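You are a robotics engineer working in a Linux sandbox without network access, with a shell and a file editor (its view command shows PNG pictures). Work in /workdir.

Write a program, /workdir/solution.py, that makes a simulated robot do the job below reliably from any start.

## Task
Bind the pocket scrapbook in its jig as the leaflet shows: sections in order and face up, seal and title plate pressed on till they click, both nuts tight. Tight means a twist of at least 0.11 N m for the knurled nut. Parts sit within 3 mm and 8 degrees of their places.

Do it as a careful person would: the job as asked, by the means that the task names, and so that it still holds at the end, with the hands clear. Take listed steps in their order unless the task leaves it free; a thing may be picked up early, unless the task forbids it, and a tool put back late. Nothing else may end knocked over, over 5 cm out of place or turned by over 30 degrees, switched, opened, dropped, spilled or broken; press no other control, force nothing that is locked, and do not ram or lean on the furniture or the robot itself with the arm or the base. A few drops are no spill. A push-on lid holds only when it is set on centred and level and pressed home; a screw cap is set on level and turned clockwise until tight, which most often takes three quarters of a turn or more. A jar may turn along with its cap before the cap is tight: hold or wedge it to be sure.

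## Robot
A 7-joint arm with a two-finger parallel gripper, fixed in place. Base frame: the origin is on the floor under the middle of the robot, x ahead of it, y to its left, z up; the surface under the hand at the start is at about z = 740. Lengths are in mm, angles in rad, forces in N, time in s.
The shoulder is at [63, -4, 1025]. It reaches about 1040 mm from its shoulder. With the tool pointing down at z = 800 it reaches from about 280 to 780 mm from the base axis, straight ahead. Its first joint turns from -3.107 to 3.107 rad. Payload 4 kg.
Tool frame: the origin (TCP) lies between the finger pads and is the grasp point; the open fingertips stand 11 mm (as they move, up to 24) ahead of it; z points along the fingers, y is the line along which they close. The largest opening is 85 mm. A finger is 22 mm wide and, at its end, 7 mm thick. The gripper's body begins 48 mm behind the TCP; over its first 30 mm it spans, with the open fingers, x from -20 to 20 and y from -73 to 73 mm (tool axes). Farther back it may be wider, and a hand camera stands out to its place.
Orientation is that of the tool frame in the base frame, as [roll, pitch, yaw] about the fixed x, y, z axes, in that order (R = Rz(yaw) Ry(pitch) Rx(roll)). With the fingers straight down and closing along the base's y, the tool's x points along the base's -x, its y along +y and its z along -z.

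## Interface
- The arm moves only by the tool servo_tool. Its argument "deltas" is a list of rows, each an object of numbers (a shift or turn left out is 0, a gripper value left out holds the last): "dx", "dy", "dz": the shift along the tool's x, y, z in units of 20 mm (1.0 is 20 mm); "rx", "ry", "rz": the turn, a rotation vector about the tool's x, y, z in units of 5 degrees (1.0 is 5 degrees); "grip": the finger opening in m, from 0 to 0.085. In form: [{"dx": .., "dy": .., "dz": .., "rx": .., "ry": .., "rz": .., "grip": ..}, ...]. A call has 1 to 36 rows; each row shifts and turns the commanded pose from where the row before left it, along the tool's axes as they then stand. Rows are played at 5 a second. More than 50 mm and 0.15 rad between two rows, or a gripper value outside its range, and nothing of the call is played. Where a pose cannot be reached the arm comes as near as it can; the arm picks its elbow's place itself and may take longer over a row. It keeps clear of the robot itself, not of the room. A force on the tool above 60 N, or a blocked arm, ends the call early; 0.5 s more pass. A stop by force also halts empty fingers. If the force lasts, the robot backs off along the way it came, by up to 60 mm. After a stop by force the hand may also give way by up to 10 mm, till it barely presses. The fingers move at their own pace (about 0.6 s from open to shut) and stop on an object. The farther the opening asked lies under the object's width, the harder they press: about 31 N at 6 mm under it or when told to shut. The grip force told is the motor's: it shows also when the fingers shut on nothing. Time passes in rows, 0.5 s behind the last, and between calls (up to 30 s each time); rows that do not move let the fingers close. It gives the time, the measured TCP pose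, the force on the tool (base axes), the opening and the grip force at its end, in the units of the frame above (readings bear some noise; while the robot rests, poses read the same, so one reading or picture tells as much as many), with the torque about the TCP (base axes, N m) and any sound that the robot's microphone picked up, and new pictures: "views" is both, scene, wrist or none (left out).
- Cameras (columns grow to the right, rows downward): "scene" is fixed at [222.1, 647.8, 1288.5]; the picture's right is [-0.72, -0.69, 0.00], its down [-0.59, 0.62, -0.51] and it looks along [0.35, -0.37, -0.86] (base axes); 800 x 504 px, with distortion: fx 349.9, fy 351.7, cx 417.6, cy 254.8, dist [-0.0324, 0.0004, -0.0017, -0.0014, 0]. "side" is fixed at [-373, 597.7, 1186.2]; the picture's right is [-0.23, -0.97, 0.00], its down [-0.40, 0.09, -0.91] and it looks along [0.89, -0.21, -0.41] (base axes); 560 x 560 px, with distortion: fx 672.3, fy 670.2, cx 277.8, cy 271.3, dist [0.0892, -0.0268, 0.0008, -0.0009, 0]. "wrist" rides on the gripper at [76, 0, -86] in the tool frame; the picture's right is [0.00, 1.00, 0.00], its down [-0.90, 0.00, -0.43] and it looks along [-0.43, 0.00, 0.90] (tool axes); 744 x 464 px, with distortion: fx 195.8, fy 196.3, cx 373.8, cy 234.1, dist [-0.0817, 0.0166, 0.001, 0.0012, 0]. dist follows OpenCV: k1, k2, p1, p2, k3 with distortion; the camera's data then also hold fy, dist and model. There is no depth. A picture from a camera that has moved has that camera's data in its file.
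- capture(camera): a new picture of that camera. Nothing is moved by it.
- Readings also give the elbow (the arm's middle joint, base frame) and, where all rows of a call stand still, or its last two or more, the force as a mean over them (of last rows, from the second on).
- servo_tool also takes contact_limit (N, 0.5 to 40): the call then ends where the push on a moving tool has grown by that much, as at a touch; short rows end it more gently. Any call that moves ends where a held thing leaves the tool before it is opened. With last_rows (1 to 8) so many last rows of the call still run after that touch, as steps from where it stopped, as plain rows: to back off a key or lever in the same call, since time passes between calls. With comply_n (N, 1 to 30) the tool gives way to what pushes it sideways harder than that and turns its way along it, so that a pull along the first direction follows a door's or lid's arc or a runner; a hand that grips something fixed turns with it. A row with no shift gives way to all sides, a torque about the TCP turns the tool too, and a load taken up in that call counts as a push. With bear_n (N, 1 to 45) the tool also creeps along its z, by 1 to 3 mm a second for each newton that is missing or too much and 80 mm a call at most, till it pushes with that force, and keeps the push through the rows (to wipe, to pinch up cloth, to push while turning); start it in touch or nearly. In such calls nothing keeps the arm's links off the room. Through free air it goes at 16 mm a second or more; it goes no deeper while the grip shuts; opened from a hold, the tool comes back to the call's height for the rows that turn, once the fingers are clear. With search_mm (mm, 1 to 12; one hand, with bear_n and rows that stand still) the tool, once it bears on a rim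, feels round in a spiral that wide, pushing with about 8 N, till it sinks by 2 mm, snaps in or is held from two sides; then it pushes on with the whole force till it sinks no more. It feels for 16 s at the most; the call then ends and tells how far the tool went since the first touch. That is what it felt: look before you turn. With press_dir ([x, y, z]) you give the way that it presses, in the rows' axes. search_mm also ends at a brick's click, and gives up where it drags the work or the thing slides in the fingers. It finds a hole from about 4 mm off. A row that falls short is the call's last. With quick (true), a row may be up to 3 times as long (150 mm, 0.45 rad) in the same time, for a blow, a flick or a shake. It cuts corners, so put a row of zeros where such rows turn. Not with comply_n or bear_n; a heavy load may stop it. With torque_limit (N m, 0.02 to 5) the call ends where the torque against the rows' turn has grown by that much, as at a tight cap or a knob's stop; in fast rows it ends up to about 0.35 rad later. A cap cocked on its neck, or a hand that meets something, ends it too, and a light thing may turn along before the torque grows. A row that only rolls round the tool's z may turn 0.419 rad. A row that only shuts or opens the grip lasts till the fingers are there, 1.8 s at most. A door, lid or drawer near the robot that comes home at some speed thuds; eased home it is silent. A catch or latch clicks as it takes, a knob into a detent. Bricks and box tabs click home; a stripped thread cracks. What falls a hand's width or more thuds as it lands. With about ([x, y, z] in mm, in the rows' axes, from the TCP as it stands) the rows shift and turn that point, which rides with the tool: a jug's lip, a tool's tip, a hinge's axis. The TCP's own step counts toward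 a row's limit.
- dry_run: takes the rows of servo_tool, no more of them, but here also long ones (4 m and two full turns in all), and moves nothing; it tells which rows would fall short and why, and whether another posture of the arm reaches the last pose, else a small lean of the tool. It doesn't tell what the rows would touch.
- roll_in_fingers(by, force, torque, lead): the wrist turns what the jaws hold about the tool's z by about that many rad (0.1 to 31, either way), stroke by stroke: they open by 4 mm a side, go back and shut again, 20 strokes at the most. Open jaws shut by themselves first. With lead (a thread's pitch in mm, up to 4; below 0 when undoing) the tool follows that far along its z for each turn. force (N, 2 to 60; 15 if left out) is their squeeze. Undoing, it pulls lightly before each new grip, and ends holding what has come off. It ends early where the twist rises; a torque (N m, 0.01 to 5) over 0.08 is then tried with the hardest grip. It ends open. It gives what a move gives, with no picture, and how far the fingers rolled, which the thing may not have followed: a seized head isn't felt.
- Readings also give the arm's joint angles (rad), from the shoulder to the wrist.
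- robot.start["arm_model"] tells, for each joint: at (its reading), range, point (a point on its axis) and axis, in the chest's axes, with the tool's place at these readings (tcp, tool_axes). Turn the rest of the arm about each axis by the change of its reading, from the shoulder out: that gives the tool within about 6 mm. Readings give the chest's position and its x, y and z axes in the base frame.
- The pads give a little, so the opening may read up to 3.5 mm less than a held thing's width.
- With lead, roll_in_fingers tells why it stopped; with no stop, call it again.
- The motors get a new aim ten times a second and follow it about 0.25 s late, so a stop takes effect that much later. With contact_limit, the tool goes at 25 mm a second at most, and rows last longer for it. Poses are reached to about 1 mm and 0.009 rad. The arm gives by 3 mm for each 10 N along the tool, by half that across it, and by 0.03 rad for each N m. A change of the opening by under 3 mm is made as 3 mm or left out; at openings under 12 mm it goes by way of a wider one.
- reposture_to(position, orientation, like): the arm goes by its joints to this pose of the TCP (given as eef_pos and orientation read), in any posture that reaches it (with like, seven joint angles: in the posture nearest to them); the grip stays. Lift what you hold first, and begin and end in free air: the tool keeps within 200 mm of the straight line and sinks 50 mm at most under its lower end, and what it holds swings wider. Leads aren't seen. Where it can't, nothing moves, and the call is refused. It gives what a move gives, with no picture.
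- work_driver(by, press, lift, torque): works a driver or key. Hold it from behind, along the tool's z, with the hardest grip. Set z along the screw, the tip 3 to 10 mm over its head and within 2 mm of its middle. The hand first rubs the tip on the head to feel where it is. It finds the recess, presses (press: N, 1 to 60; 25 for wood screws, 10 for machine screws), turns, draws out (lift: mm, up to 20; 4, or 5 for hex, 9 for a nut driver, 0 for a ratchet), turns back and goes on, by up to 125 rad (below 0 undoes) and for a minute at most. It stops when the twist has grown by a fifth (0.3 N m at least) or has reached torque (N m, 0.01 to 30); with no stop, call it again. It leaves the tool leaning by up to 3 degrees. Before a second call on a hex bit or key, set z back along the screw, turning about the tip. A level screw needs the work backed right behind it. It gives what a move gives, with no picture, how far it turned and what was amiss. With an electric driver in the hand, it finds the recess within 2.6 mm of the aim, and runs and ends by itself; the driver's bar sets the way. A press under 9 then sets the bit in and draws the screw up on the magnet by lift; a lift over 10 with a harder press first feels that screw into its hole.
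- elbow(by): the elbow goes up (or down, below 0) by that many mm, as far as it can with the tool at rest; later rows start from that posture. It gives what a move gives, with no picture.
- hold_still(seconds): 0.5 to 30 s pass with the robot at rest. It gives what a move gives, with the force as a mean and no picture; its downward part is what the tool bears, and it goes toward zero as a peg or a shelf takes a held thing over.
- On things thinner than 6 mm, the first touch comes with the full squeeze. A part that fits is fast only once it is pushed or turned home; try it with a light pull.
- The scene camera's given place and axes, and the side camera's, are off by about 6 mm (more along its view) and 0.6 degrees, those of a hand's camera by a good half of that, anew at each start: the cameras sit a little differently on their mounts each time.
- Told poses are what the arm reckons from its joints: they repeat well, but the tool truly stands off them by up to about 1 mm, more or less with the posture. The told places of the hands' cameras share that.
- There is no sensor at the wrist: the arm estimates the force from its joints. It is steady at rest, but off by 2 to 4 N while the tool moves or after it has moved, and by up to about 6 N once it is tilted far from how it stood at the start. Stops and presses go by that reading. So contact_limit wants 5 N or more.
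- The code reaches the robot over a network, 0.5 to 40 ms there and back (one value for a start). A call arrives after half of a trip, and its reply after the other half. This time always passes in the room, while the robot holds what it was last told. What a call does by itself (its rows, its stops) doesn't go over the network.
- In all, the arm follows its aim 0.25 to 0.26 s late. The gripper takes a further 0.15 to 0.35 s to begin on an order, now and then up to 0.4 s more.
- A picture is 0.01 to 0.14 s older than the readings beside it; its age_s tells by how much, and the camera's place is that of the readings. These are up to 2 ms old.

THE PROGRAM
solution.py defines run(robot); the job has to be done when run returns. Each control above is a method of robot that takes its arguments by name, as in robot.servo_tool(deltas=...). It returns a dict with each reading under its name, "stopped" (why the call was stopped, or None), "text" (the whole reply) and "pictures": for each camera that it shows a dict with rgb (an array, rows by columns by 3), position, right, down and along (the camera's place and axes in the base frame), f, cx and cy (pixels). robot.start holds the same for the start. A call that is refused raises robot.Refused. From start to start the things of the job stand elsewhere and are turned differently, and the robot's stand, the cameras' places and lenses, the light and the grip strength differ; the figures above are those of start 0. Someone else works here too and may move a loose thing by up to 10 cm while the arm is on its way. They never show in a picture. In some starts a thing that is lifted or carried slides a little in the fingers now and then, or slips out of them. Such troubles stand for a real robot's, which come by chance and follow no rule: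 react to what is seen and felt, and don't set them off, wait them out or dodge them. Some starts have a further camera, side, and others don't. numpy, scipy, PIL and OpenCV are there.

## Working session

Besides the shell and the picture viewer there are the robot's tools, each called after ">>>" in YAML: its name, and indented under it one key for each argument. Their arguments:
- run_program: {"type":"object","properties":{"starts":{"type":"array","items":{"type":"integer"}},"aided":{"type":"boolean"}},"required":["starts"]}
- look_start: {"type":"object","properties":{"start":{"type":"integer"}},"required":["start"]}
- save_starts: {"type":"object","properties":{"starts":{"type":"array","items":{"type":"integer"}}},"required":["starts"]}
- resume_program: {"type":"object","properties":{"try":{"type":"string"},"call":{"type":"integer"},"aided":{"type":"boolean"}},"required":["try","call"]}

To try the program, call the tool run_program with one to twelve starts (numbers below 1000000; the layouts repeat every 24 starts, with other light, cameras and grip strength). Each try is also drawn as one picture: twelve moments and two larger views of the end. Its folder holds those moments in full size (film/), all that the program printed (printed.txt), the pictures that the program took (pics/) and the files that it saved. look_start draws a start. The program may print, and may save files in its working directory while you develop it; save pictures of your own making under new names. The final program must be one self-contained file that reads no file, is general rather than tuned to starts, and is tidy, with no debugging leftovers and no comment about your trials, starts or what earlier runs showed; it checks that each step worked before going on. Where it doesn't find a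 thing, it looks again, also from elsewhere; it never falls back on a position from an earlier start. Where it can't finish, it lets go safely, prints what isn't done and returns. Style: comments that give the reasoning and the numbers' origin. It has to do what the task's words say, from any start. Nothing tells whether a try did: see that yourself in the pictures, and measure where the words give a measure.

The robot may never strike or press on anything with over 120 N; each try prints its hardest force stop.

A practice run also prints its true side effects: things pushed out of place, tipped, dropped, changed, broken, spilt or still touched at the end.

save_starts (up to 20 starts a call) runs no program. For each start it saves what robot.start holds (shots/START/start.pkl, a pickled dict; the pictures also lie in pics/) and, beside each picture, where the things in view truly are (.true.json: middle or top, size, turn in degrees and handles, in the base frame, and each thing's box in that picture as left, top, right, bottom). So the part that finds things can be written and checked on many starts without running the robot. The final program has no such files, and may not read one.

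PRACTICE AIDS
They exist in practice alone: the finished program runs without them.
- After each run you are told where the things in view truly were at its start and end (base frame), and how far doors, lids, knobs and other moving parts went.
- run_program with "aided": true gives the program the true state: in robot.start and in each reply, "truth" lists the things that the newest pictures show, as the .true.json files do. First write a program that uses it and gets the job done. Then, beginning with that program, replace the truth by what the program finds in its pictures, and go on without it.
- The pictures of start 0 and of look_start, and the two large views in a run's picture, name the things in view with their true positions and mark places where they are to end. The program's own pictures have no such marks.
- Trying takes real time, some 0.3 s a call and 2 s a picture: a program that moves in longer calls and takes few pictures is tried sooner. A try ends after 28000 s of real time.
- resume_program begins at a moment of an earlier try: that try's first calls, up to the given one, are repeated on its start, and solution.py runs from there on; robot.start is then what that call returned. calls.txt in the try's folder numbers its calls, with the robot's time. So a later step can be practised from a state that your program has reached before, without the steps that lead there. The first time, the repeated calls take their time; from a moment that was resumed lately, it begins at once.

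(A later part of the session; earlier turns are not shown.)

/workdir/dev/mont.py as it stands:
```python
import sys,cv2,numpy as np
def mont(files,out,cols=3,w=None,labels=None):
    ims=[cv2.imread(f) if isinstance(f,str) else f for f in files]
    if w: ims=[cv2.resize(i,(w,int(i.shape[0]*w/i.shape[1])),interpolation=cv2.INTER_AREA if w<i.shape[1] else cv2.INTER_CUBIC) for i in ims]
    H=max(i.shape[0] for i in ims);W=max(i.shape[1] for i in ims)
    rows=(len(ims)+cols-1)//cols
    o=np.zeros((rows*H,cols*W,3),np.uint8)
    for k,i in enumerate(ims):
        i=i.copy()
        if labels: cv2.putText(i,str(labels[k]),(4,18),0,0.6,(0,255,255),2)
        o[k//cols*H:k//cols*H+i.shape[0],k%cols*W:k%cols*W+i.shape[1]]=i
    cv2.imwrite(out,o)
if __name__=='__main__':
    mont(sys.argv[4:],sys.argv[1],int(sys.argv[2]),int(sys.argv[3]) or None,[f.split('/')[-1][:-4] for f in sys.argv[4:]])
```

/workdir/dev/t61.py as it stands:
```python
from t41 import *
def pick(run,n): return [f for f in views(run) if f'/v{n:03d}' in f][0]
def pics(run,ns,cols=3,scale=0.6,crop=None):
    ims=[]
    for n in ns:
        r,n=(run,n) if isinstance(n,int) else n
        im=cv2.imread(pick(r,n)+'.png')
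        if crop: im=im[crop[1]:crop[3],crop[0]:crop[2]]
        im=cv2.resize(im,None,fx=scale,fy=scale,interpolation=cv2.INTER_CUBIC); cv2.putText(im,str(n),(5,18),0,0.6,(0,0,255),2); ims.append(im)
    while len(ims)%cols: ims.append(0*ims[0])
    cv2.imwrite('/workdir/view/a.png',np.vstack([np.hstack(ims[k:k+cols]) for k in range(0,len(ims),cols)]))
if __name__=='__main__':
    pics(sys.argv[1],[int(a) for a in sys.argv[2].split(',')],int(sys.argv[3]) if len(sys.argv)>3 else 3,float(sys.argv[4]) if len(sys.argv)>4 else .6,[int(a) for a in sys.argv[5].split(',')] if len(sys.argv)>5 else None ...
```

```bash
cd /workdir && sed -n 400,800p src/60_job.py
```

```text
        yield from sorted(others, key=lambda end: 400 * end.tilt + level_gap(end.p, SHOULDER) / 4)

    def drag(self, part, track):
        """Draws a part that no grasp gets at to where one does, by fingertips pressed on its face."""
        arm, stock, pose = self.arm, self.stock, track.pose
        opening, relief = 20 if min(part.half) > 20 else 0, Relief(stock, pose.p, track)
        on_book = part.small and self.book.height_at(pose.p)  # the light book would slide along
        for end in () if on_book else self.drag_ends(part, pose, relief):
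            way = at_height(end.p - pose.p, 0)
            # Pressed near its high edge, a leaning part would take along what it leans on.
            spots = [-unit(pose.R[2] * (1, 1, 0))] * (pose.tilt > 0.04) + [np.zeros(3), unit(way) @ pose.R]
            for spot, degrees in itertools.product(spots, (0,) if part.small else range(0, 51, 10)):
                point = pose(0.6 * spot * (*part.half, 0))
                R = downward(bearing(pose.p - SHOULDER)) @ turn((0, math.radians(degrees), 0))
                start = Pose(point - R @ (-FINGER_HALF * (degrees > 0), 0, fingertip(opening)), R)
                tools = [start.shifted(by) for by in (10 * UP, 50 * UP, 10 * UP + way / 2, 10 * UP + way)]
                if (all(map(in_reach, [start] + tools)) and crowding(tools, opening, point, stock) < 20
                        and relief.depth(np.vstack([tool(hand_points(opening)) for tool in tools])) < 0):
                    self.dragged.append((pose, way))
                    self.travel(tools[1], grip=opening)
                    if arm.feel(start.shifted(-12 * UP), step=4):
                        arm.wipe(way, 6.0)
                    arm.rise(30)
                    stock.forget(part, track)
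                    stock.last_seen, self.searched = end, []
                    return
        track.strikes += 1
        track.failed.clear()

    # ------------------------------------------------------------ keeping track of the book

    def placing_poses(self, part):
        """Poses over the book with the hand turned as it is when it sets this part."""
        book = self.book.pose
        return [Pose(at_height(book.p, OVER_POSTS + 20), book.R @ downward(side)) for side in part.sides]

    def view_book(self, part):
        """Looks at the book from two sides. With the hand turned as it is for the part, the arm's errors cancel."""
        arm, poses = self.arm, self.placing_poses(part)
        if any(alike(arm.aim.at_height(pose.p[2]), pose, 45, 0.6) for pose in poses) and arm.opening > 20:
            arm.move(arm.aim.at_height(poses[0].p[2]), step=20)
        else:
            self.travel(min(poses, key=lambda pose: abs(stance(pose)[0])), grip=70)
        first = arm.look()
        aside = min((arm.aim.R[:, 1], -arm.aim.R[:, 1]), key=lambda way: way @ self.book.pose.R @ (1, 1, 0))
        arm.move(arm.aim.shifted(45 * aside - 30 * arm.aim.R[:, 0]))
        self.book_views = [first, arm.look()]
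        return self.book_views

    def measure_book(self, part):
        book = self.book
        for _ in range(2):
            if not any(alike(view.tool, pose, 45, 0.6) for view in self.book_views for pose in self.placing_poses(part)):
                self.view_book(part)
            fit = book.fit(self.book_views, book.pose)
            if book.bears_out(fit):
                book.stand_at(fit.pose)
                return
            self.refind_book()

    def past_load(self, view):
        if self.grasp:
            view.blank((self.arm.pose @ self.held)(self.grasp.part.corners()))
        return view

    def refind_book(self):
        """Looks for the book from high up and from two sides. True if someone has moved it."""
        arm, book = self.arm, self.book
        before, R = book.pose, arm.aim.R if self.grasp else downward(book.pose.yaw + math.pi / 2)
        self.book_views = []
        for height in (OVER_POSTS + 55, OVER_POSTS + 55, OVER_POSTS + 130):
            arm.move(arm.aim.at_height(height))
            expected, views = book.pose, []
            for side in (-50, 50):
                arm.move(Pose(at_height(expected.p + R @ (-85, side, 0), height), R))
                views.append(self.past_load(arm.look()))
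            fit = book.search(views)
            if fit.support > 0.5:
                book.stand_at(fit.pose)
                if level_gap(fit.pose.p, expected.p) < 15:
                    return not alike(book.pose, before, 3, 0.04)
        raise Setback("the book is not in sight")

    def book_is_there(self, view):
        """Whether a picture past the held part shows the book where it was. If not, the hand goes to look for it."""
        fit = self.book.fit([self.past_load(view)], self.book.pose)
        if not self.wary or fit.shown < 0.15 or self.book.bears_out(fit):
            return True
        self.arm.rise(12, step=6)
        self.wary = self.refind_book()
        return False

    # ------------------------------------------------------------ building the book

    def offer(self, part, height, nudge=(0, 0, 0)):
        """Holds the part this high over its seat, lined up with it; returns the tool's pose at the seat."""
        arm, book = self.arm, self.book

        def seated():
            return self.tool_for(book.seat(part).shifted(book.pose.R @ nudge).spun(self.spin))

        if not self.grasp:
            self.measure_book(part)
            self.fetch(part)
            self.wary, way = True, at_height(seated().p - arm.aim.p, 0)
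            if np.linalg.norm(way) > GATE:
                gate = seated().shifted(-GATE * unit(way))
                self.carry(gate.at_height(self.lowest(gate)))
            self.book_is_there(arm.look())
        for _ in range(3):
            self.fetch(part)
            tool = seated().shifted(height * UP)
            self.carry(tool.at_height(max(tool.p[2] + 3, min(self.lowest(tool), tool.p[2] + 8))))
            view = arm.look()
            self.check_hold(view)
            if self.book_is_there(view):
                arm.settle(seated().shifted(height * UP))
                return seated()
        raise Setback("the book doesn't stay in its place")

    def short_of(self, seated):
        return self.arm.pose.p[2] - seated.p[2]

    def lay_back_cover(self):
        arm, book = self.arm, self.book
        for nudge in NUDGES:
            seated = self.offer(BACK, BRACKET_HEIGHT + 3, 0.7 * np.array(nudge))
            if arm.feel(seated.shifted(-6 * UP), step=2) and self.short_of(seated) < 2.8:
                break
            arm.rise(12)
        else:
            raise Setback("the back cover doesn't go between the brackets")
        self.let_go()
        fit = BACK.fit(self.view_book(BACK), book.seat(BACK), ASKEW)
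        # On a bracket's top one side would lie 5 mm high, a tilt of 0.045 at the least.
        if fit.quality < BACK.least or not alike(fit.pose, book.seat(BACK), 2.5, 0.025):
            self.stock.put(BACK, self.track, fit.pose)
            raise Setback("the back cover doesn't lie between the brackets")
        book.layers.append(BACK)
        book.stand_at(fit.pose)

    def slide_on(self, part):
        arm, free = self.arm, POST_HEIGHT - self.book.top
        for nudge in NUDGES:
            seated = self.offer(part, free + 3, nudge)
            # A board that misses one post only turns between the fingers, and too lightly to be felt.
            if arm.feel(seated.shifted((free - 6) * UP), step=2) or self.check_hold(view := arm.look()):
                arm.rise(12, step=6)
                self.check_hold(arm.look())
            elif self.book_is_there(view):
                break
        else:
            raise Setback(f"the {part.name} doesn't go onto the posts")
        # The fingertips reach under the part, so it slides the last few mm by itself.
        tips = seated(hand_points(round(arm.opening)))[:, 2].min()
        arm.feel(seated.shifted(max(JIG_TOP + self.book.top + 1 - tips, 0) * UP), step=5)
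        self.let_go()

    def lies_home(self, part):
        """Whether a board lies flat in the book. One that has stuck on the posts is pushed down."""
        book = self.book
        for _ in range(3):
            views, seat = self.view_book(part), book.seat(part)
            fit = part.on_book(views, seat)
            if fit.support < 0.4 or not book.on_posts(part, fit.pose):
                return False
            if alike(fit.pose, seat, 2.2, 0.05):
                return True
            # The pictures show it stuck, or leave it open whether this is the board beneath.
            height = self.push_down(book.pose((POSTS[0, 0] + 3, 0, book.top + part.thick)), [10])
            if height < 2:
                return height > -0.7 * part.thick
        return False

    def fell_home(self, part):
        """Whether a board that left the fingers over the posts has gone down on them, and not beside them."""
        book, stock, last = self.book, self.stock, self.stock.last_seen
        if self.grasp or not last or not book.on_posts(part, last):
            return False
        for track in stock.note(self.look_closely(last.p), part, last.p, 130, self.rests(part)):
            if book.on_posts(part, track.pose):
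                stock.forget(part, track)
            elif track.quality > 0.68 and stock.likeliest(part) == (part, track):
                return False
        return self.lies_home(part)

    def thread(self, part):
        """Gets a board or the strip onto the posts and down."""
        if not self.fell_home(part):
            self.slide_on(part)
            self.stock.last_seen = self.book.seat(part)
            if not self.lies_home(part):
                self.refind_book()
                raise Setback(f"the {part.name} doesn't lie flat in the book")
        self.book.layers.append(part)

    def touch(self, point):
        """Comes down on a point of the book with shut fingers; returns how much higher they meet it."""
        arm, self.book_views = self.arm, []
        tool = Pose(point + fingertip(0) * UP, downward(bearing(arm.aim.R[:, 0])))
        self.travel(tool.at_height(OVER_POSTS + fingertip(0)), grip=0)
        arm.feel(tool.shifted(-4 * UP), step=3)
        return self.short_of(tool)

    def push_down(self, point, forces):
        """Presses on a point of the book, harder and harder until a click is heard. Returns what touch does."""
        height = self.touch(point)
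        for force in forces:
            if not self.arm.clicked:
                self.arm.bear(force)
        self.arm.rise(15)
        return height

    def look_at_seal(self):
        """The pose of the seal in its frame. With the fingers hanging beside the book, the camera gets near it."""
        seat, R = self.book.seat(SEAL), downward(self.book.pose.yaw + math.pi / 2)
        self.travel(Pose(seat.p + 60 * UP - R @ CAMERA_ON_HAND, R), grip=50)
        view = self.arm.look()
        if SEAL.likeness(view, seat) < 0.5:
            raise Setback("the seal doesn't lie face up in its frame")
        return SEAL.close_up(view, seat)

    def align_seal(self, grasp):
        """Takes the seal again where it lies askew, and turns it by strokes that keep the fingers off the posts."""
        arm, seat = self.arm, self.book.seat(SEAL)
        for _ in range(4):
            pose = self.look_at_seal()
            error = wrap(pose.yaw - seat.yaw)
            if abs(error) < math.radians(4.5) and level_gap(pose.p, seat.p) < 2.2:
                return
            strokes = math.ceil(abs(error) / math.radians(55)) or 1
            for point in [pose.p] + [seat.p] * (strokes - 1):
                # Higher than before, so that the jaws close on the seal and not on the frame.
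                start, end = (grasp.over(Pose.level(p, seat.yaw + way * error / strokes / 2), 3)
                              for p, way in ((point, 1), (seat.p, -1)))
                self.travel(start.shifted(12 * UP), grip=grasp.opening)
                arm.feel(start)
                arm.grip(SEAL.width - 10)
                arm.rise(4)
                arm.settle(end.shifted(4 * UP))
                arm.feel(end, step=2)
                arm.grip(grasp.opening)
        raise Setback("the seal doesn't stay upright in its frame")

    def press_on(self, part):
        """The fingers can't follow an emblem into its frame, so they set it there and then press on its top."""
        arm, book = self.arm, self.book
        for _ in range(3):
            seated = self.offer(part, 6)
            arm.clicked = False
            if arm.feel(seated.shifted(-6 * UP), step=2):
                break
            arm.rise(20)
        else:
            raise Setback(f"the {part.name} doesn't meet the front cover")
        grasp = self.grasp
        self.let_go()
        self.stock.last_seen = book.seat(part)
        if part is SEAL:
            self.align_seal(grasp)
        self.push_down(book.seat(part).p, (12, 24, 33))  # a push fit takes 30 N at the most
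        if not arm.clicked:
            raise Setback(f"the {part.name} doesn't click")
        arm.clicked = False
        book.emblems.append(part)

    def set_nut(self):
        """Sets a nut on the next post, where it drops 5 mm over the cone before its thread takes.

        Once it has dropped it must not be lifted, for it would take the light book along. So the post's tip is first
        felt with the nut's face: that height tells a drop, however the nut sits in the fingers.
        """
        arm, free = self.arm, POST_HEIGHT - self.book.top
        seated = self.offer(NUT, free + 8)
        aside = seated.shifted(seated.R @ (0, 5.3, 0))
        arm.move(aside.shifted((free + 8) * UP))
        if not arm.feel(aside, step=2) or self.short_of(seated) < free - 3.5:
            raise Setback("the nut meets no post")
        tip = seated.at_height(arm.pose.p[2])
        for nudge in NUT_NUDGES:
            tool = tip.shifted(tip.R @ nudge)
            arm.move(arm.aim.at_height(tip.p[2] + 3))
            arm.settle(tool.shifted(3 * UP))
            if not arm.feel(tool.shifted(-free * UP), step=2):
                raise Setback("the nut meets no post")
            arm.bear(8)
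            if self.short_of(tip) < -2.5:
                self.stock.last_seen = arm.pose @ self.held
                self.let_go()
                return
        raise Setback("the nut doesn't go onto its post")

    def round_post(self, point):
        """The tool's pose for turning a nut. The fingers sweep over the seal, which stands 4 mm over the strip."""
        height = JIG_TOP + self.book.top + 7 + fingertip(NUT.width)
        return Pose(at_height(point, height), downward(bearing(self.arm.aim.R[:, 0])))

    def nut_is_on(self):
        """Whether the nut that was last seen over the next post is on it. The jaws tell by its width."""
        arm, last, post = self.arm, self.stock.last_seen, self.book.seat(NUT).p
        if self.grasp or not last or level_gap(last.p, post) > 4:
            return False
        self.push_down(post, [8])
        self.travel(self.round_post(post).shifted(25 * UP), grip=30)
        arm.feel(self.round_post(post), step=5)
        arm.grip(NUT.width - 4)
        found = arm.opening > NUT.width - 2.5
        arm.grip(26)
        return found

    def screw_on_nut(self):
        arm, book, stock = self.arm, self.book, self.stock
        if not self.nut_is_on():
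            self.set_nut()
        post, felt = book.seat(NUT).p, stock.last_seen.p
        for _ in range(7):  # it takes six turns
            arm.settle(self.round_post((post + felt) / 2))
            arm.roll(by=10, lead=NUT_PITCH, torque=NUT_TORQUE)
            if arm.stopped:
                break
            felt = arm.pose.p
        slipped_at = re.search(r"at about ([\d.]+) N m", arm.stopped)
        twist = NUT_TORQUE if "torque asked" in arm.stopped else float(slipped_at[1]) if slipped_at else 0.0
        if twist < 1.2 * TIGHT or self.touch(post) > 2.5:
            raise Setback("the nut isn't tight")
        arm.rise(15)
        book.nuts.append(POSTS[len(book.nuts)])
        stock.disturbed.discard(NUT)

    # ------------------------------------------------------------ setbacks

    def recover(self):
        """After a setback: notes where a lost part went, lifts the hand clear, and sets down what it holds."""
        arm, strained, self.book_views = self.arm, self.arm.strained, []
        if self.grasp and (not self.holding() or "left the tool" in arm.stopped):
            self.stock.last_seen, self.grasp = arm.pose @ self.held, None
        if not self.grasp and arm.reply["grip_force"] > 3:  # jaws that have shut on a post would lift the book
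            arm.grip(arm.opening + 10)
        with contextlib.suppress(Setback):
            clear = self.lowest(arm.aim) if self.grasp else OVER_POSTS + fingertip(0)
            arm.feel(arm.aim.at_height(max(clear, arm.aim.p[2])), step=5)
            if strained:
                arm.move(arm.aim.at_height(SHOULDER[2] - 40))
        if strained or arm.strained:
            arm.straighten()
        if self.grasp:
            self.set_aside()

    def attempt(self, step, *arguments):
        """Tries a step until it works. Returns None then, and otherwise what stood in its way."""
        patience = 12
        while patience > 0:
            try:
                step(*arguments)
                self.stock.last_seen = None
                return None
            except (Setback, self.arm.robot.Refused) as setback:
                reason = str(setback)
                patience -= 4 if isinstance(setback, Missing) else 1
            for _ in range(3):
                with contextlib.suppress(Setback, self.arm.robot.Refused):
                    self.recover()
                    break
        return reason

    def withdraw(self):
        """Lets go of what the hand may still hold, once that rests on something, and lifts the hand clear."""
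        with contextlib.suppress(Setback):
            if self.grasp:
                self.arm.feel(self.arm.aim.at_height(TABLE), step=5)
                self.let_go()
        with contextlib.suppress(Setback):
            self.arm.move(self.arm.aim.at_height(max(self.arm.aim.p[2], OVER_POSTS + 100)))


def run(robot):
    job = Job(robot)
    steps = [("finding the jig", job.find_jig), ("back cover", job.lay_back_cover),
             ("telling the sections apart", job.survey_boards),
             *((board.name, job.thread, board) for board in BOARDS),
             ("title plate", job.press_on, PLATE), ("seal", job.press_on, SEAL), ("brass strip", job.thread, STRIP),
             ("first nut", job.screw_on_nut), ("second nut", job.screw_on_nut)]
    trouble = None
    while steps and not (trouble := job.attempt(*steps[0][1:])):
        steps.pop(0)
    job.withdraw()
    print(f"Stopped, as {trouble}. Not done: {', '.join(step[0] for step in steps)}." if steps else "The scrapbook is bound.")
```

```bash
cd /workdir && sed -n 236,260p runs/035_start223/log.txt; cd dev && python t61.py 035_start223 153,154,155,156,157,158,159,160,161 3 0.7; ls /workdir/runs/035_start223/film | head -20
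```

```text
[571 c441 v146] == thread brass strip cpu 63
[573 c445 v148]   bookfit 2 [-0.24  0.58] 0.6 sup 0.73 shown 0.97
[575 c447 v149]   note brass strip [('(30.0,127.9,753.0 y88.0 t0.6)', 0.94)]
[582 c449 v150]   note brass strip [('(29.9,128.0,753.4 y88.0 t0.4)', 0.94)]
[584 c451 v151]   locate q 0.92 (29.9,128.0,754.1 y88.1 t0.0) from (29.9,128.0,753.4 y88.0 t0.4)
[585 c452 v151]  grasp brass strip (29.9,128.0,754.1 y88.1 t0.0) side -90 lean [-0.  3.] roll -61 cover 7.9 open 25 at [-0. 11.] doubt 1.2
[589 c455 v151]   feel reach_down True above goal 4.4 side [-0.1   0.36] F [1.1, -1.4, 1.7]
[592 c457 v151]   grip 6 5.4 [0.2, -0.1, 1.4]
[593 c458 v151]   grip 25 24.8 [0.2, 0.2, 4.1]
[597 c462 v152]   note brass strip [('(29.1,116.1,754.5 y88.8 t0.6)', 0.61)]
[600 c465 v153]   note brass strip [('(29.5,116.0,753.1 y88.8 t0.8)', 0.95)]
[602 c467 v154]   locate q 0.91 (29.6,116.1,754.0 y88.8 t0.0) from (29.5,116.0,753.1 y88.8 t0.8)
[604 c468 v154]  grasp brass strip (29.6,116.1,754.0 y88.8 t0.0) side -90 lean [0. 0.] roll -60 cover 7.5 open 25 at [-0. 12.] doubt 1.0
[607 c470 v154]   feel reach_down True above goal 12.2 side [0.33 0.84] F [-0.4, -2.6, 0.0]
[609 c472 v154]   grip 6 16.0 [-0.3, -1.5, 0.6]
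[609 c473 v155]   hold [ 0.75 -0.79 -4.85] [0.53 0.06 0.34] sup 0.88 0.88 op 16.0
[610 c474 v155] STOP stopped in row 3: the held thing left the tool; the commanded pose is now the measured one (18.0,115.7,787.0 y-1.3 t0.2) [0.5, -0.1, -1.5] 4.8
[610 c474 v155] SETBACK stopped in row 3: the held thing left the tool; the commanded pose is now the measured one
[610 c474 v155]  recover NoneType (18.0,115.7,787.0 y-1.3 t0.2) 4.8
[619 c479 v157]   bookfit 2 [ 0.19 -0.01] -0.1 sup 0.72 shown 0.97
[623 c481 v158]   note brass strip []
[630 c484 v159]   note brass strip []
[632 c486 v160]   note brass strip [('(170.3,19.1,760.3 y86.1 t2.0)', 0.62), ('(166.6,15.9,753.9 y87.3 t0.5)', 0.56)]
[644 c488 v161]   note brass strip []
[646 c490 v162]   note brass strip []
00_0s.png
01_41s.png
02_89s.png
03_114s.png
04_165s.png
05_240s.png
06_335s.png
07_466s.png
08_646s.png
09_766s.png
10_910s.png
11_1030s.png
```

View /workdir/view/a.png

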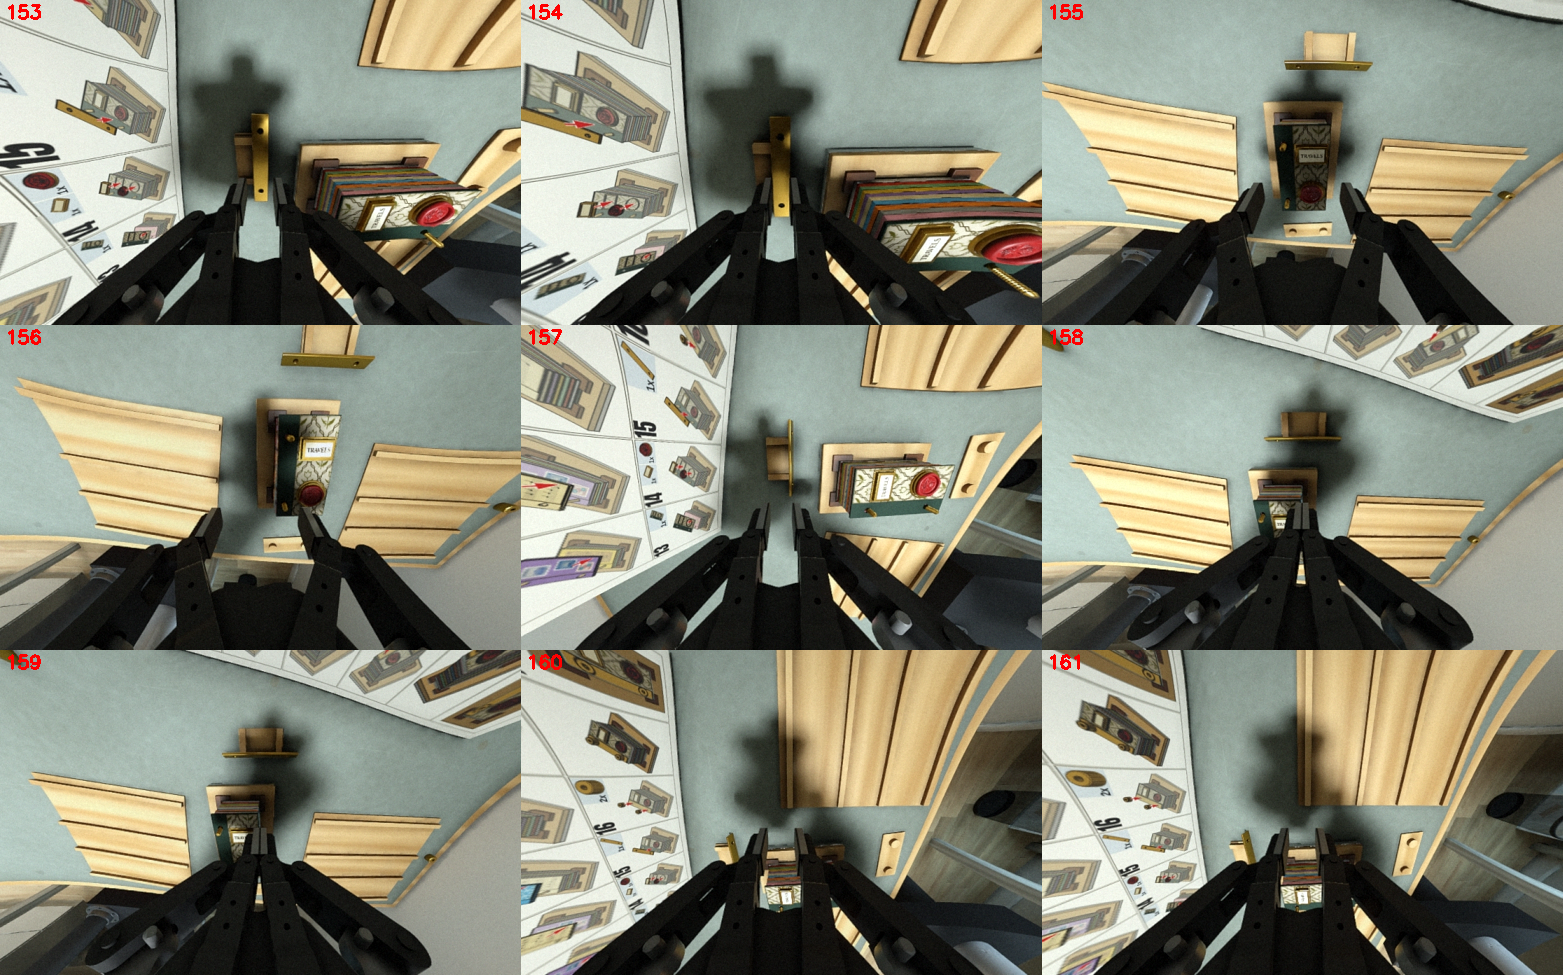

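```bash
cd /workdir && cat dev/log.py; sed -n '/== thread music/,/== thread blue/p' runs/035_start221/log.txt | cut -c1-170 | head -90
```

```text
# ---- dev logging
import json,os,sys,time,traceback
np.set_printoptions(precision=2,suppress=True,linewidth=200)
_n=[0]; _J=[None]; _L=open('log.txt','w')
def log(*a):
    j=_J[0]; print(f"[{j.arm.reply['time_s']:.0f} c{j.arm.calls} v{_n[0]}]" if j else '',*a,file=_L,flush=True)
def save(view,tag,arm=None):
    f=f'v{_n[0]:03d}_{tag}'; _n[0]+=1
    cv2.imwrite(f+'.png',view.rgb[...,::-1].astype(np.uint8),[cv2.IMWRITE_PNG_COMPRESSION,1])
    R=view.told.R
    d=dict(position=view.told.p.tolist(),right=R[:,0].tolist(),down=R[:,1].tolist(),along=R[:,2].tolist(),f=view.focal[0],fy=view.focal[1],cx=view.middle[0],cy=view.middle[1],dist=view.dist.tolist(),opening=view.opening)
    d.update(eef=view.tool.p.tolist(),ori=Rotation.from_matrix(view.tool.R).as_euler('xyz').tolist(),mount=list(map(float,arm.mount)))
    json.dump(d,open(f+'.json','w')); view.name=f; return view
def P(p,ref=None):
    if ref is None and _J[0].book: ref=_J[0].stock.layout if _J[0].stock else _J[0].book.pose
    q=ref.inverse()@p if ref else p
    return f"({q.p[0]:.1f},{q.p[1]:.1f},{p.p[2]:.1f} y{math.degrees(q.yaw):.1f} t{math.degrees(q.tilt):.1f})"
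def hook(cls,name,after=None,before=None):
    old=getattr(cls,name) if cls else globals()[name]
    def new(*a,**k):
        if before: before(*a,**k)
        r=old(*a,**k)
        if after: after(r,*a,**k)
        return r
    if cls: setattr(cls,name,new)
    else: globals()[name]=new
Arm.calls=-1
def _read(r,self,reply):
    self.calls+=1
    if self.stopped and 'as much as was asked' not in self.stopped: log('STOP',self.stopped[:110],P(self.pose),reply['force'],self.opening)
    if 'heard' in reply.get('text',''): log('HEARD',[l for l in reply['text'].splitlines() if 'heard' in l],reply['force'])
hook(Arm,'read',_read)
def _look(r,self):
    self.calls+=1; f=sys._getframe(2)
    while f.f_code.co_name in('look_from','look_closely','new'): f=f.f_back
    save(r,f.f_code.co_name,self)
hook(Arm,'look',_look)
def _init(r,self,robot): _J[0]=self
hook(Job,'__init__',_init)
hook(Job,'calibrate',lambda r,self,*a:log('cal',r,self.book.pose.p,round(math.degrees(self.book.pose.yaw),2),self.arm.mount*[1,1,1,57.3,57.3,57.3]))
CAP=[70]; _n0=[0]
class TooLong(Exception): pass
import pickle
_PARTS={p.name:p for p in [v for v in list(globals().values()) if isinstance(v,Part)]+BOARDS}
class _Pk(pickle.Pickler):
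    def persistent_id(self,o): return 'C:'+o.__name__ if isinstance(o,type) and globals().get(o.__name__) is o else o.name if isinstance(o,Part) else 'ROBOT' if o is _J[0].arm.robot else 'REPLY' if o is _J[0].arm.reply else 'VIEWS' if o is _J[0].book_views else None
def _dump(job):
    with open(f'state{job.arm.calls}.pkl','wb') as f: _Pk(f).dump(job)
def _load(path,robot):
    class U(pickle.Unpickler):
        def persistent_load(self,n): return globals()[n[2:]] if n[:2]=='C:' else robot if n=='ROBOT' else robot.start if n=='REPLY' else [] if n=='VIEWS' else _PARTS[n]
    return U(open(path,'rb')).load()
def _at(self,step,*a):
    try: _dump(self)
    except Exception as e: log('nodump',e)
    _n0[0]=_n[0]; log('==',step.__name__,*[getattr(x,'name',x) for x in a],f'cpu {time.process_time():.0f}')
hook(Job,'attempt',before=_at)
def _cap(self):
    if _n[0]-_n0[0]>CAP[0]: _n0[0]=_n[0]; raise TooLong()
hook(Arm,'look',before=_cap)
def _ci(r,self,part):
    t,g=r; log(' grasp',part.name,P(t.pose),'side',round(math.degrees(g.side)),'lean',np.degrees(stance(g.tool)[1][:2]).round(),'roll',round(math.degrees(stance(g.over(t.pose))[0])),'cover',round(g.cover,1),'open',g.opening,'at',g.over(Pose((0,0,0)))((0,0,fingertip(g.width)))[:2].round(),'doubt',round(t.doubt(part),1))
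hook(Job,'close_in',_ci)
_D=open('data.jsonl','w')
def rec(kind,view,part,pose,**k):
    print(json.dumps(dict(kind=kind,view=view.name,part=part.name,p=pose.p.tolist(),R=pose.R.tolist(),table=_J[0].stock.table.tolist(),**k)),file=_D,flush=True)
def _me(r,part,views,guess):
    log('  locate q',round(r.quality,2),P(r.pose),'from',P(guess))
    for v in views: rec('measure',v,part,r.pose,q=r.quality)
hook(Part,'locate',_me)
def _note(r,self,view,part,centre,half,rests):
    for t in r: rec('note',view,part,t.pose,q=t.quality)
    if part not in BOARDS or self.last_seen: log('  note',part.name,[(P(t.pose),round(float(t.quality),2)) for t in r])
hook(Stock,'note',_note)
def _sb(r,self):
    for b in BOARDS:
        t=self.stock.named(b).get(b)
        log('  ',b.name,*((P(t.pose),'q',round(t.quality,2),'doubt',round(t.doubt(b),1),'next',round(min(t.doubt(o) for o in BOARDS if o is not b),1),'rival',round(min(o.doubt(b) for o in self.stock.boards if o is not t),1)) if t else ('NONE',)))
    nm=self.stock.named(BOARDS[0]).values(); log('   tracks',len(self.stock.boards),'bare',len(self.stock.bare),'false',[(P(t.pose),round(float(t.quality),2),round(min(t.doubt(b) for b in BOARDS))) for t in self.stock.boards if t not in nm])
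hook(Job,'survey_boards',_sb)
hook(Stock,'unclear',lambda r,self:r and log('  unclear',[P(t.pose) for t in r]))
_F=[]
hook(Part,'in_jaws',lambda r,part,view,pose,side,pads:_F.__setitem__(slice(None),[view,r]))
hook(Part,'fit',lambda r,part,views,guess,sigma,*a:(sigma is JUST_GRIPPED or sigma is UNMOVED) and _S.__setitem__(0,r))
_S=[None]
def _ch(r,self,view,first=False):
    d=self.grasp.tool@self.held; e=self.grasp.tool@self.seen
    log('  hold' if not r else '  hold MOVED',d.p,np.degrees(turn_vector(d.R)),*(('seen',e.p) if self.grasp.part.small else ()),'sup',round(_S[0].support,2),round(_F[1].support,2),'op',self.arm.opening)
    rec('held',_F[0],self.grasp.part,self.arm.pose@self.seen,q=_S[0].quality)
hook(Job,'check_hold',_ch)
hook(Book,'search',lambda r,self,views:log('  search',P(r.pose),round(r.support,2),round(r.shown,2)))
def _bf(r,self,views,guess):
    d=guess.inverse()@r.pose; log('  bookfit'+' WEAK'*(not self.bears_out(r)),len(views),d.p[:2],round(math.degrees(d.yaw),1),'sup',round(r.support,2),'shown',round(r.shown,2))
hook(Book,'fit',_bf)
def _ob(r,part,views,seat):
    d=seat.inverse()@r.pose; log('  on_book',d.p,np.degrees(turn_vector(d.R)),'sup',round(r.support,2),'q',round(r.quality,2))
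hook(Part,'on_book',_ob)
def _feel(r,self,goal,**k):
    if r or sys._getframe(2).f_code.co_name not in('reach_down','recover'): log('  feel',sys._getframe(2).f_code.co_name,r,'above goal',round(self.pose.p[2]-goal.p[2],1),'side',(self.pose.p-goal.p)[:2],'F',self.reply['force'])
hook(Arm,'feel',_feel)
hook(Arm,'bear',lambda r,self,force,**k:log('  bear',force,P(self.pose),self.reply['force'],self.clicked,*([self.reply['text'].splitlines()[:3]] if k else [])))
hook(Arm,'roll',lambda r,self,**k:log('  roll',P(self.pose),self.reply['ft_torque'],[l for l in self.reply['text'].splitlines() if any(w in l for w in('rolled','stroke','stopped'))]))
hook(Job,'set_aside',lambda r,self:log(' SET ASIDE at',P(self.track.pose)))
hook(Job,'drag',before=lambda self,part,track:log(' DRAG',part.name,P(track.pose)))
hook(Job,'stand_up',before=lambda self:log(' STAND UP'))
hook(Arm,'wipe',lambda r,self,way,force:log('  wiped',way,P(self.pose),self.reply['force']))
hook(Arm,'grip',lambda r,self,opening:sys._getframe(2).f_code.co_name=='take' and log('  grip',round(opening),self.opening,self.reply['force']))
hook(Job,'refind_book',before=lambda *a:log(' REFIND BOOK'))
hook(Job,'touch',lambda r,self,point:log(' TOUCH',round(r,1)))
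hook(Job,'reach_down',lambda r,self,track,grasp:(not r or grasp.part.small or grasp.cover<6) and log('  reach_down',r,P(track.pose),'over goal',round(track.pose.local(self.arm.pose.p)[2]-grasp.tool.p[2],1)))
hook(Job,'offer',lambda r,self,part,height,nudge=(0,0,0):(any(nudge) or part.small) and log('  offer',nudge,P(self.arm.pose),'goal',P(r)))
hook(Job,'recover',before=lambda self:log(' recover',type(sys.exc_info()[1]).__name__,P(self.arm.pose),self.arm.opening))
hook(Arm,'straighten',lambda r,self:log('  straighten swivel',round(self.swivel(),2)))
hook(Job,'nut_is_on',lambda r,self:r and log('  NUT IS ON'))
hook(Arm,'raise_elbow',before=lambda self:abs(self.swivel())>.35 and log('  elbow',round(self.swivel(),2)))
hook(Job,'look_at_seal',lambda r,self:log('  SEAL close-up',P(r,self.book.seat(SEAL))))
_oi=Setback.__init__
def _si(self,m): log('SETBACK',m); _oi(self,m)
Setback.__init__=_si
_run=run
def run(robot):
    for name in ('servo_tool','roll_in_fingers','capture'):
        def wrapped(_f=getattr(robot,name),**k):
            try: return _f(**k)
            except robot.Refused as e: log('REFUSED',e); raise
        try: setattr(robot,name,wrapped)
        except Exception: pass
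    try: _run(robot)
    except TooLong: log('TOO LONG'); print('too long')
    except Exception: log(traceback.format_exc()); print('EXCEPTION')
    log('END',f'cpu {time.process_time():.0f}')
[363 c263 v85] == thread music section cpu 56
[363 c263 v85]   bookfit 2 [0.2  0.03] 0.4 sup 0.76 shown 0.98
[368 c267 v87]   locate q 0.84 (-272.1,-58.3,756.0 y2.3 t0.1) from (-272.0,-58.3,756.2 y2.2 t0.3)
[369 c268 v87]  grasp music section (-272.1,-58.3,756.0 y2.3 t0.1) side 90 lean [0. 0.] roll 13 cover 8.9 open 68 at [0. 0.] doubt 3.3
[373 c271 v87]   grip 44 54.0 [0.8, 1.1, -2.6]
[373 c272 v88]   hold [-0.2   0.51  0.52] [-0.08 -0.24  0.07] sup 0.9 0.9 op 54.0
[376 c275 v89]   bookfit 1 [ 0.43 -0.09] 0.1 sup 0.69 shown 0.72
[382 c277 v90]   hold MOVED [-0.02  0.26 -4.98] [ 0.    0.62 -0.18] sup 0.36 0.78 op 54.0
[382 c277 v90]   bookfit 1 [-0.14 -0.2 ] -0.3 sup 0.68 shown 0.1
[387 c281 v90]   feel slide_on True above goal 3.5 side [1.37 0.91] F [-1.3, -1.7, -0.8]
[388 c283 v91]   hold [-0.02  0.26 -4.98] [ 0.    0.62 -0.18] sup 0.76 0.78 op 54.0
[390 c285 v92]   hold [-0.02  0.26 -4.98] [ 0.    0.62 -0.18] sup 0.76 0.77 op 54.0
[390 c285 v92]   bookfit 1 [-0.32  0.08] -0.3 sup 0.7 shown 0.09
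[398 c292 v92]   feel slide_on True above goal 3.1 side [0.47 0.11] F [-0.3, -1.0, 2.8]
[399 c294 v93]   hold [-0.02  0.26 -4.98] [ 0.    0.62 -0.18] sup 0.77 0.79 op 54.0
[401 c296 v94]   hold [-0.02  0.26 -4.98] [ 0.    0.62 -0.18] sup 0.75 0.77 op 54.0
[401 c296 v94]   bookfit 1 [-0.32  0.27] -0.2 sup 0.72 shown 0.1
[405 c299 v94]   offer (1.1, 0, 0) (1.2,-0.1,845.1 y90.1 t0.8) goal (1.2,-0.3,804.1 y90.3 t0.6)
[406 c300 v94]   feel slide_on True above goal 3.7 side [0.47 0.86] F [-0.9, -1.4, -1.0]
[407 c302 v95]   hold [-0.02  0.26 -4.98] [ 0.    0.62 -0.18] sup 0.79 0.79 op 54.0
[409 c304 v96]   hold [-0.02  0.26 -4.98] [ 0.    0.62 -0.18] sup 0.78 0.79 op 54.0
[409 c304 v96]   bookfit 1 [-0.56  0.13] -0.5 sup 0.67 shown 0.1
[413 c307 v96]   offer (-1.1, 0, 0) (-1.0,-0.2,844.8 y90.5 t0.6) goal (-1.0,-0.3,804.1 y90.3 t0.6)
[414 c308 v96]   feel slide_on True above goal 3.4 side [0.27 0.15] F [-0.1, -0.2, -2.9]
[415 c310 v97]   hold [-0.02  0.26 -4.98] [ 0.    0.62 -0.18] sup 0.76 0.78 op 54.0
[417 c312 v98]   hold [-0.02  0.26 -4.98] [ 0.    0.62 -0.18] sup 0.8 0.81 op 54.0
[417 c312 v98]   bookfit 1 [-0.45 -0.13] -0.1 sup 0.71 shown 0.08
[420 c314 v98]   offer (0, 1.1, 0) (0.4,0.9,845.1 y90.4 t0.9) goal (0.1,0.8,804.1 y90.3 t0.6)
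[421 c315 v98]   feel slide_on True above goal 3.4 side [0.31 0.11] F [-1.2, 1.7, 3.5]
[422 c317 v99]   hold [-0.02  0.26 -4.98] [ 0.    0.62 -0.18] sup 0.76 0.77 op 54.0
[424 c319 v100]   hold [-0.02  0.26 -4.98] [ 0.    0.62 -0.18] sup 0.75 0.78 op 54.0
[424 c319 v100]   bookfit 1 [0.02 0.77] 0.1 sup 0.58 shown 0.12
[426 c321 v100]   offer (0, -1.1, 0) (-0.1,-1.7,844.8 y90.4 t0.7) goal (0.1,-1.4,804.1 y90.3 t0.6)
[428 c322 v100]   feel slide_on True above goal 3.5 side [ 0.92 -0.1 ] F [-0.1, 0.4, 0.3]
[429 c324 v101]   hold [-0.02  0.26 -4.98] [ 0.    0.62 -0.18] sup 0.8 0.8 op 54.0
[429 c324 v101] SETBACK the music section doesn't go onto the posts
[429 c324 v101]  recover NoneType (0.6,-1.7,851.2 y90.4 t0.7) 54.0
[438 c327 v101]   feel put_down True above goal 5.4 side [0.04 0.56] F [0.3, 0.5, -0.3]
[441 c329 v101]  SET ASIDE at (-184.4,-56.4,755.4 y1.1 t0.0)
[445 c334 v103]   bookfit 2 [-0.15 -0.13] -0.2 sup 0.74 shown 0.99
[449 c338 v105]   locate q 0.82 (-184.4,-56.1,755.7 y1.3 t0.0) from (-184.4,-56.1,755.7 y1.4 t0.9)
[450 c339 v105]  grasp music section (-184.4,-56.1,755.7 y1.3 t0.0) side 90 lean [0. 0.] roll 24 cover 8.9 open 68 at [0. 0.] doubt 3.2
[454 c342 v105]   grip 44 54.0 [-0.5, -1.2, -1.6]
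[454 c343 v106]   hold [-0.2  -0.16  0.16] [-0.24  0.09  0.06] sup 0.86 0.87 op 54.0
[457 c346 v107]   bookfit 1 [ 0.44 -0.22] 0.2 sup 0.73 shown 0.64
[463 c348 v108]   hold [-0.2  -0.16  0.16] [-0.24  0.09  0.06] sup 0.8 0.81 op 54.0
[463 c348 v108]   bookfit 1 [-0.16  0.01] 0.0 sup 0.8 shown 0.09
[468 c352 v108]   feel slide_on False above goal 0.6 side [ 0.08 -0.14] F [-1.0, 0.0, -1.0]
[468 c353 v109]   hold [-0.2  -0.16  0.16] [-0.24  0.09  0.06] sup 0.87 0.87 op 54.0
[468 c353 v109]   bookfit 1 [-0.18  0.34] 0.0 sup 0.75 shown 0.1
[470 c354 v109]   feel slide_on False above goal -0.0 side [0.28 0.36] F [-0.3, -1.0, 0.0]
[474 c359 v111]   on_book [0.4  0.48 1.27] [-0.1   1.05  0.18] sup 0.86 q 0.78
[474 c359 v111] == thread blue patterned section cpu 61
```

```bash
cd /workdir/dev && cat st.py; cat t97.py | head -30; cat lib.py | head -60; python t61.py 035_start221 87,88,89,90,107,108 3 0.8
```

```text
from t61 import *
import pickle
_PARTS={p.name:p for p in [v for v in list(globals().values()) if isinstance(v,Part)]+BOARDS}
G=globals()
def state(run,call=None):
    fs=sorted(glob.glob(f'/workdir/runs/{run}/state*.pkl'),key=lambda f:int(f.split('state')[-1][:-4]))
    f=[f for f in fs if call is None or int(f.split('state')[-1][:-4])<=call][-1]
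    class U(pickle.Unpickler):
        def persistent_load(self,n): return G[n[2:]] if n[:2]=='C:' else None if n in('ROBOT','REPLY') else [] if n=='VIEWS' else _PARTS[n]
    return U(open(f,'rb')).load()
def PP(p,ref):
    q=ref.inverse()@p; return f"({q.p[0]:.1f},{q.p[1]:.1f},{p.p[2]:.1f} y{math.degrees(q.yaw):.1f} t{math.degrees(q.tilt):.1f})"
def overlay(job,v,z=743,half=(400,230),step=0.6,at=(0,0)):
    lay=job.stock.layout; c=(lay@Pose((*at,0))).at_height(z); rgb,_,_=v.plan(c,half,step); im=np.ascontiguousarray(rgb[::-1,:,::-1].clip(0,255).astype(np.uint8))
    def px(p): q=c.local(p); return (int(round((q[0]+half[0])/step)),int(round((half[1]-q[1])/step)))
    for pose,h in job.stock.blocks(None):
        if abs(pose.p[2]-z)<1:
            pts=[px(pose((a*h[0],b*h[1],0))) for a,b in((1,1),(1,-1),(-1,-1),(-1,1))]; cv2.polylines(im,[np.array(pts)],True,(255,0,0),1)
    return im
from t61 import *
def recs(run,kind): return [r for r in map(json.loads,open(f'/workdir/runs/{run}/data.jsonl')) if r['kind']==kind]
RUNS=[os.path.basename(d) for d in sorted(glob.glob('/workdir/runs/03[234]_*'))]
if __name__=='__main__':
  for run in RUNS:
    R=[r for r in recs(run,'measure') if r['part']=='brass strip'][:2]
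    if len(R)<2: continue
    N=[r for r in recs(run,'note') if r['part']=='brass strip' and r['view']==R[0]['view']]
    g=min((Pose(r['p'],r['R']) for r in N),key=lambda p:level_gap(p.p,R[0]['p']))
    vs=[lv(f"/workdir/runs/{run}/{r['view']}",None) for r in R]; eye=vs[0].camera.p; sigma=(4,4,4,.03,.12,.1)
    tilts = [0.12 if reach > 20 else 0.03 for reach in STRIP.half[::-1]]; sigma=(4,4,4,*tilts,.1)
    gs=[g.along_sight(eye,g.p[2]+r) for r in (-3,0,3)]
    f=best([STRIP.fit(vs,g,sigma,(7,5,3,2,1.5))]+[STRIP.fit(vs,x,sigma,NEARBY) for x in gs])
    fl=f.pose.along_sight(eye,754); F=STRIP.fit(vs,Pose.level(fl.p,fl.yaw),FLAT,NEARBY)
    print(run,f'free z {f.pose.p[2]-754:5.1f}',np.degrees(turn_vector(Pose.level(f.pose.p,f.pose.yaw).R.T@f.pose.R))[:2],f'q {f.quality:.2f} flat {F.quality:.2f}',f'gap {level_gap(F.pose.p,f.pose.p):.1f}',tilts)
import glob,json,sys,os,time
sys.path.insert(0,'/workdir/dev')
from mont import mont
for _f in sorted(glob.glob('/workdir/src/*.py')): exec(compile(open(_f).read(),_f,'exec'),globals())
np.set_printoptions(precision=2,suppress=True,linewidth=170)
def lv(f,mount=np.zeros(6)):
    d=json.load(open(f+'.json')); d['rgb']=cv2.imread(f+'.png')[...,::-1]
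    tool=Pose(d['eef'],Rotation.from_euler('xyz',d['ori']).as_matrix()) if 'eef' in d else None
    v=View(d,np.array(d['mount']) if mount is None else mount,tool,d.get('opening',0)); v.d=d; return v
def sv(s,k,mount=np.zeros(6)): return lv(f'/workdir/sv/{s}/v{k:02d}',mount)
def tr(s): return {k.replace(' section',''):v for k,v in json.load(open(f'/workdir/sv/{s}/truth.json')).items()}
def tpose(t,z=None): return Pose.level(t['centre'][:2]+[t['foot_top_z'][1] if z is None else z],math.radians(t['yaw']))
def draw(view,shape,pose,S=3,pad=15,size=None,edges=True):
    o=shape(pose.local(view.camera.p)); uv=view.project(pose(o.points)); f=uv.reshape(-1,2)
    H,W=view.rgb.shape[:2]
    lo=np.clip(f.min(0)-pad,0,[W-20,H-20]).astype(int); hi=np.clip(f.max(0)+pad,lo+20,[W,H]).astype(int)
    if size: S=min(size[0]/(hi-lo)[0],size[1]/(hi-lo)[1])
    im=cv2.resize(view.rgb[lo[1]:hi[1],lo[0]:hi[0],::-1].clip(0,255).astype(np.uint8),None,fx=S,fy=S,interpolation=cv2.INTER_CUBIC)
    if not edges: return im
    e=Edges(view,o,pose,1.5); err=np.full(len(uv),9.); err[e.found]=e.errors(pose)
    for p,er,vis in zip(uv,err,e.visible):
        for q in p[1::3]: cv2.circle(im,tuple((((q-lo+.5)*S-.5)*16).round().astype(int)),14,(255,128,0) if not vis else (0,255,0) if abs(er)<.7 else (0,0,255),-1,cv2.LINE_AA,4)
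    return im
```

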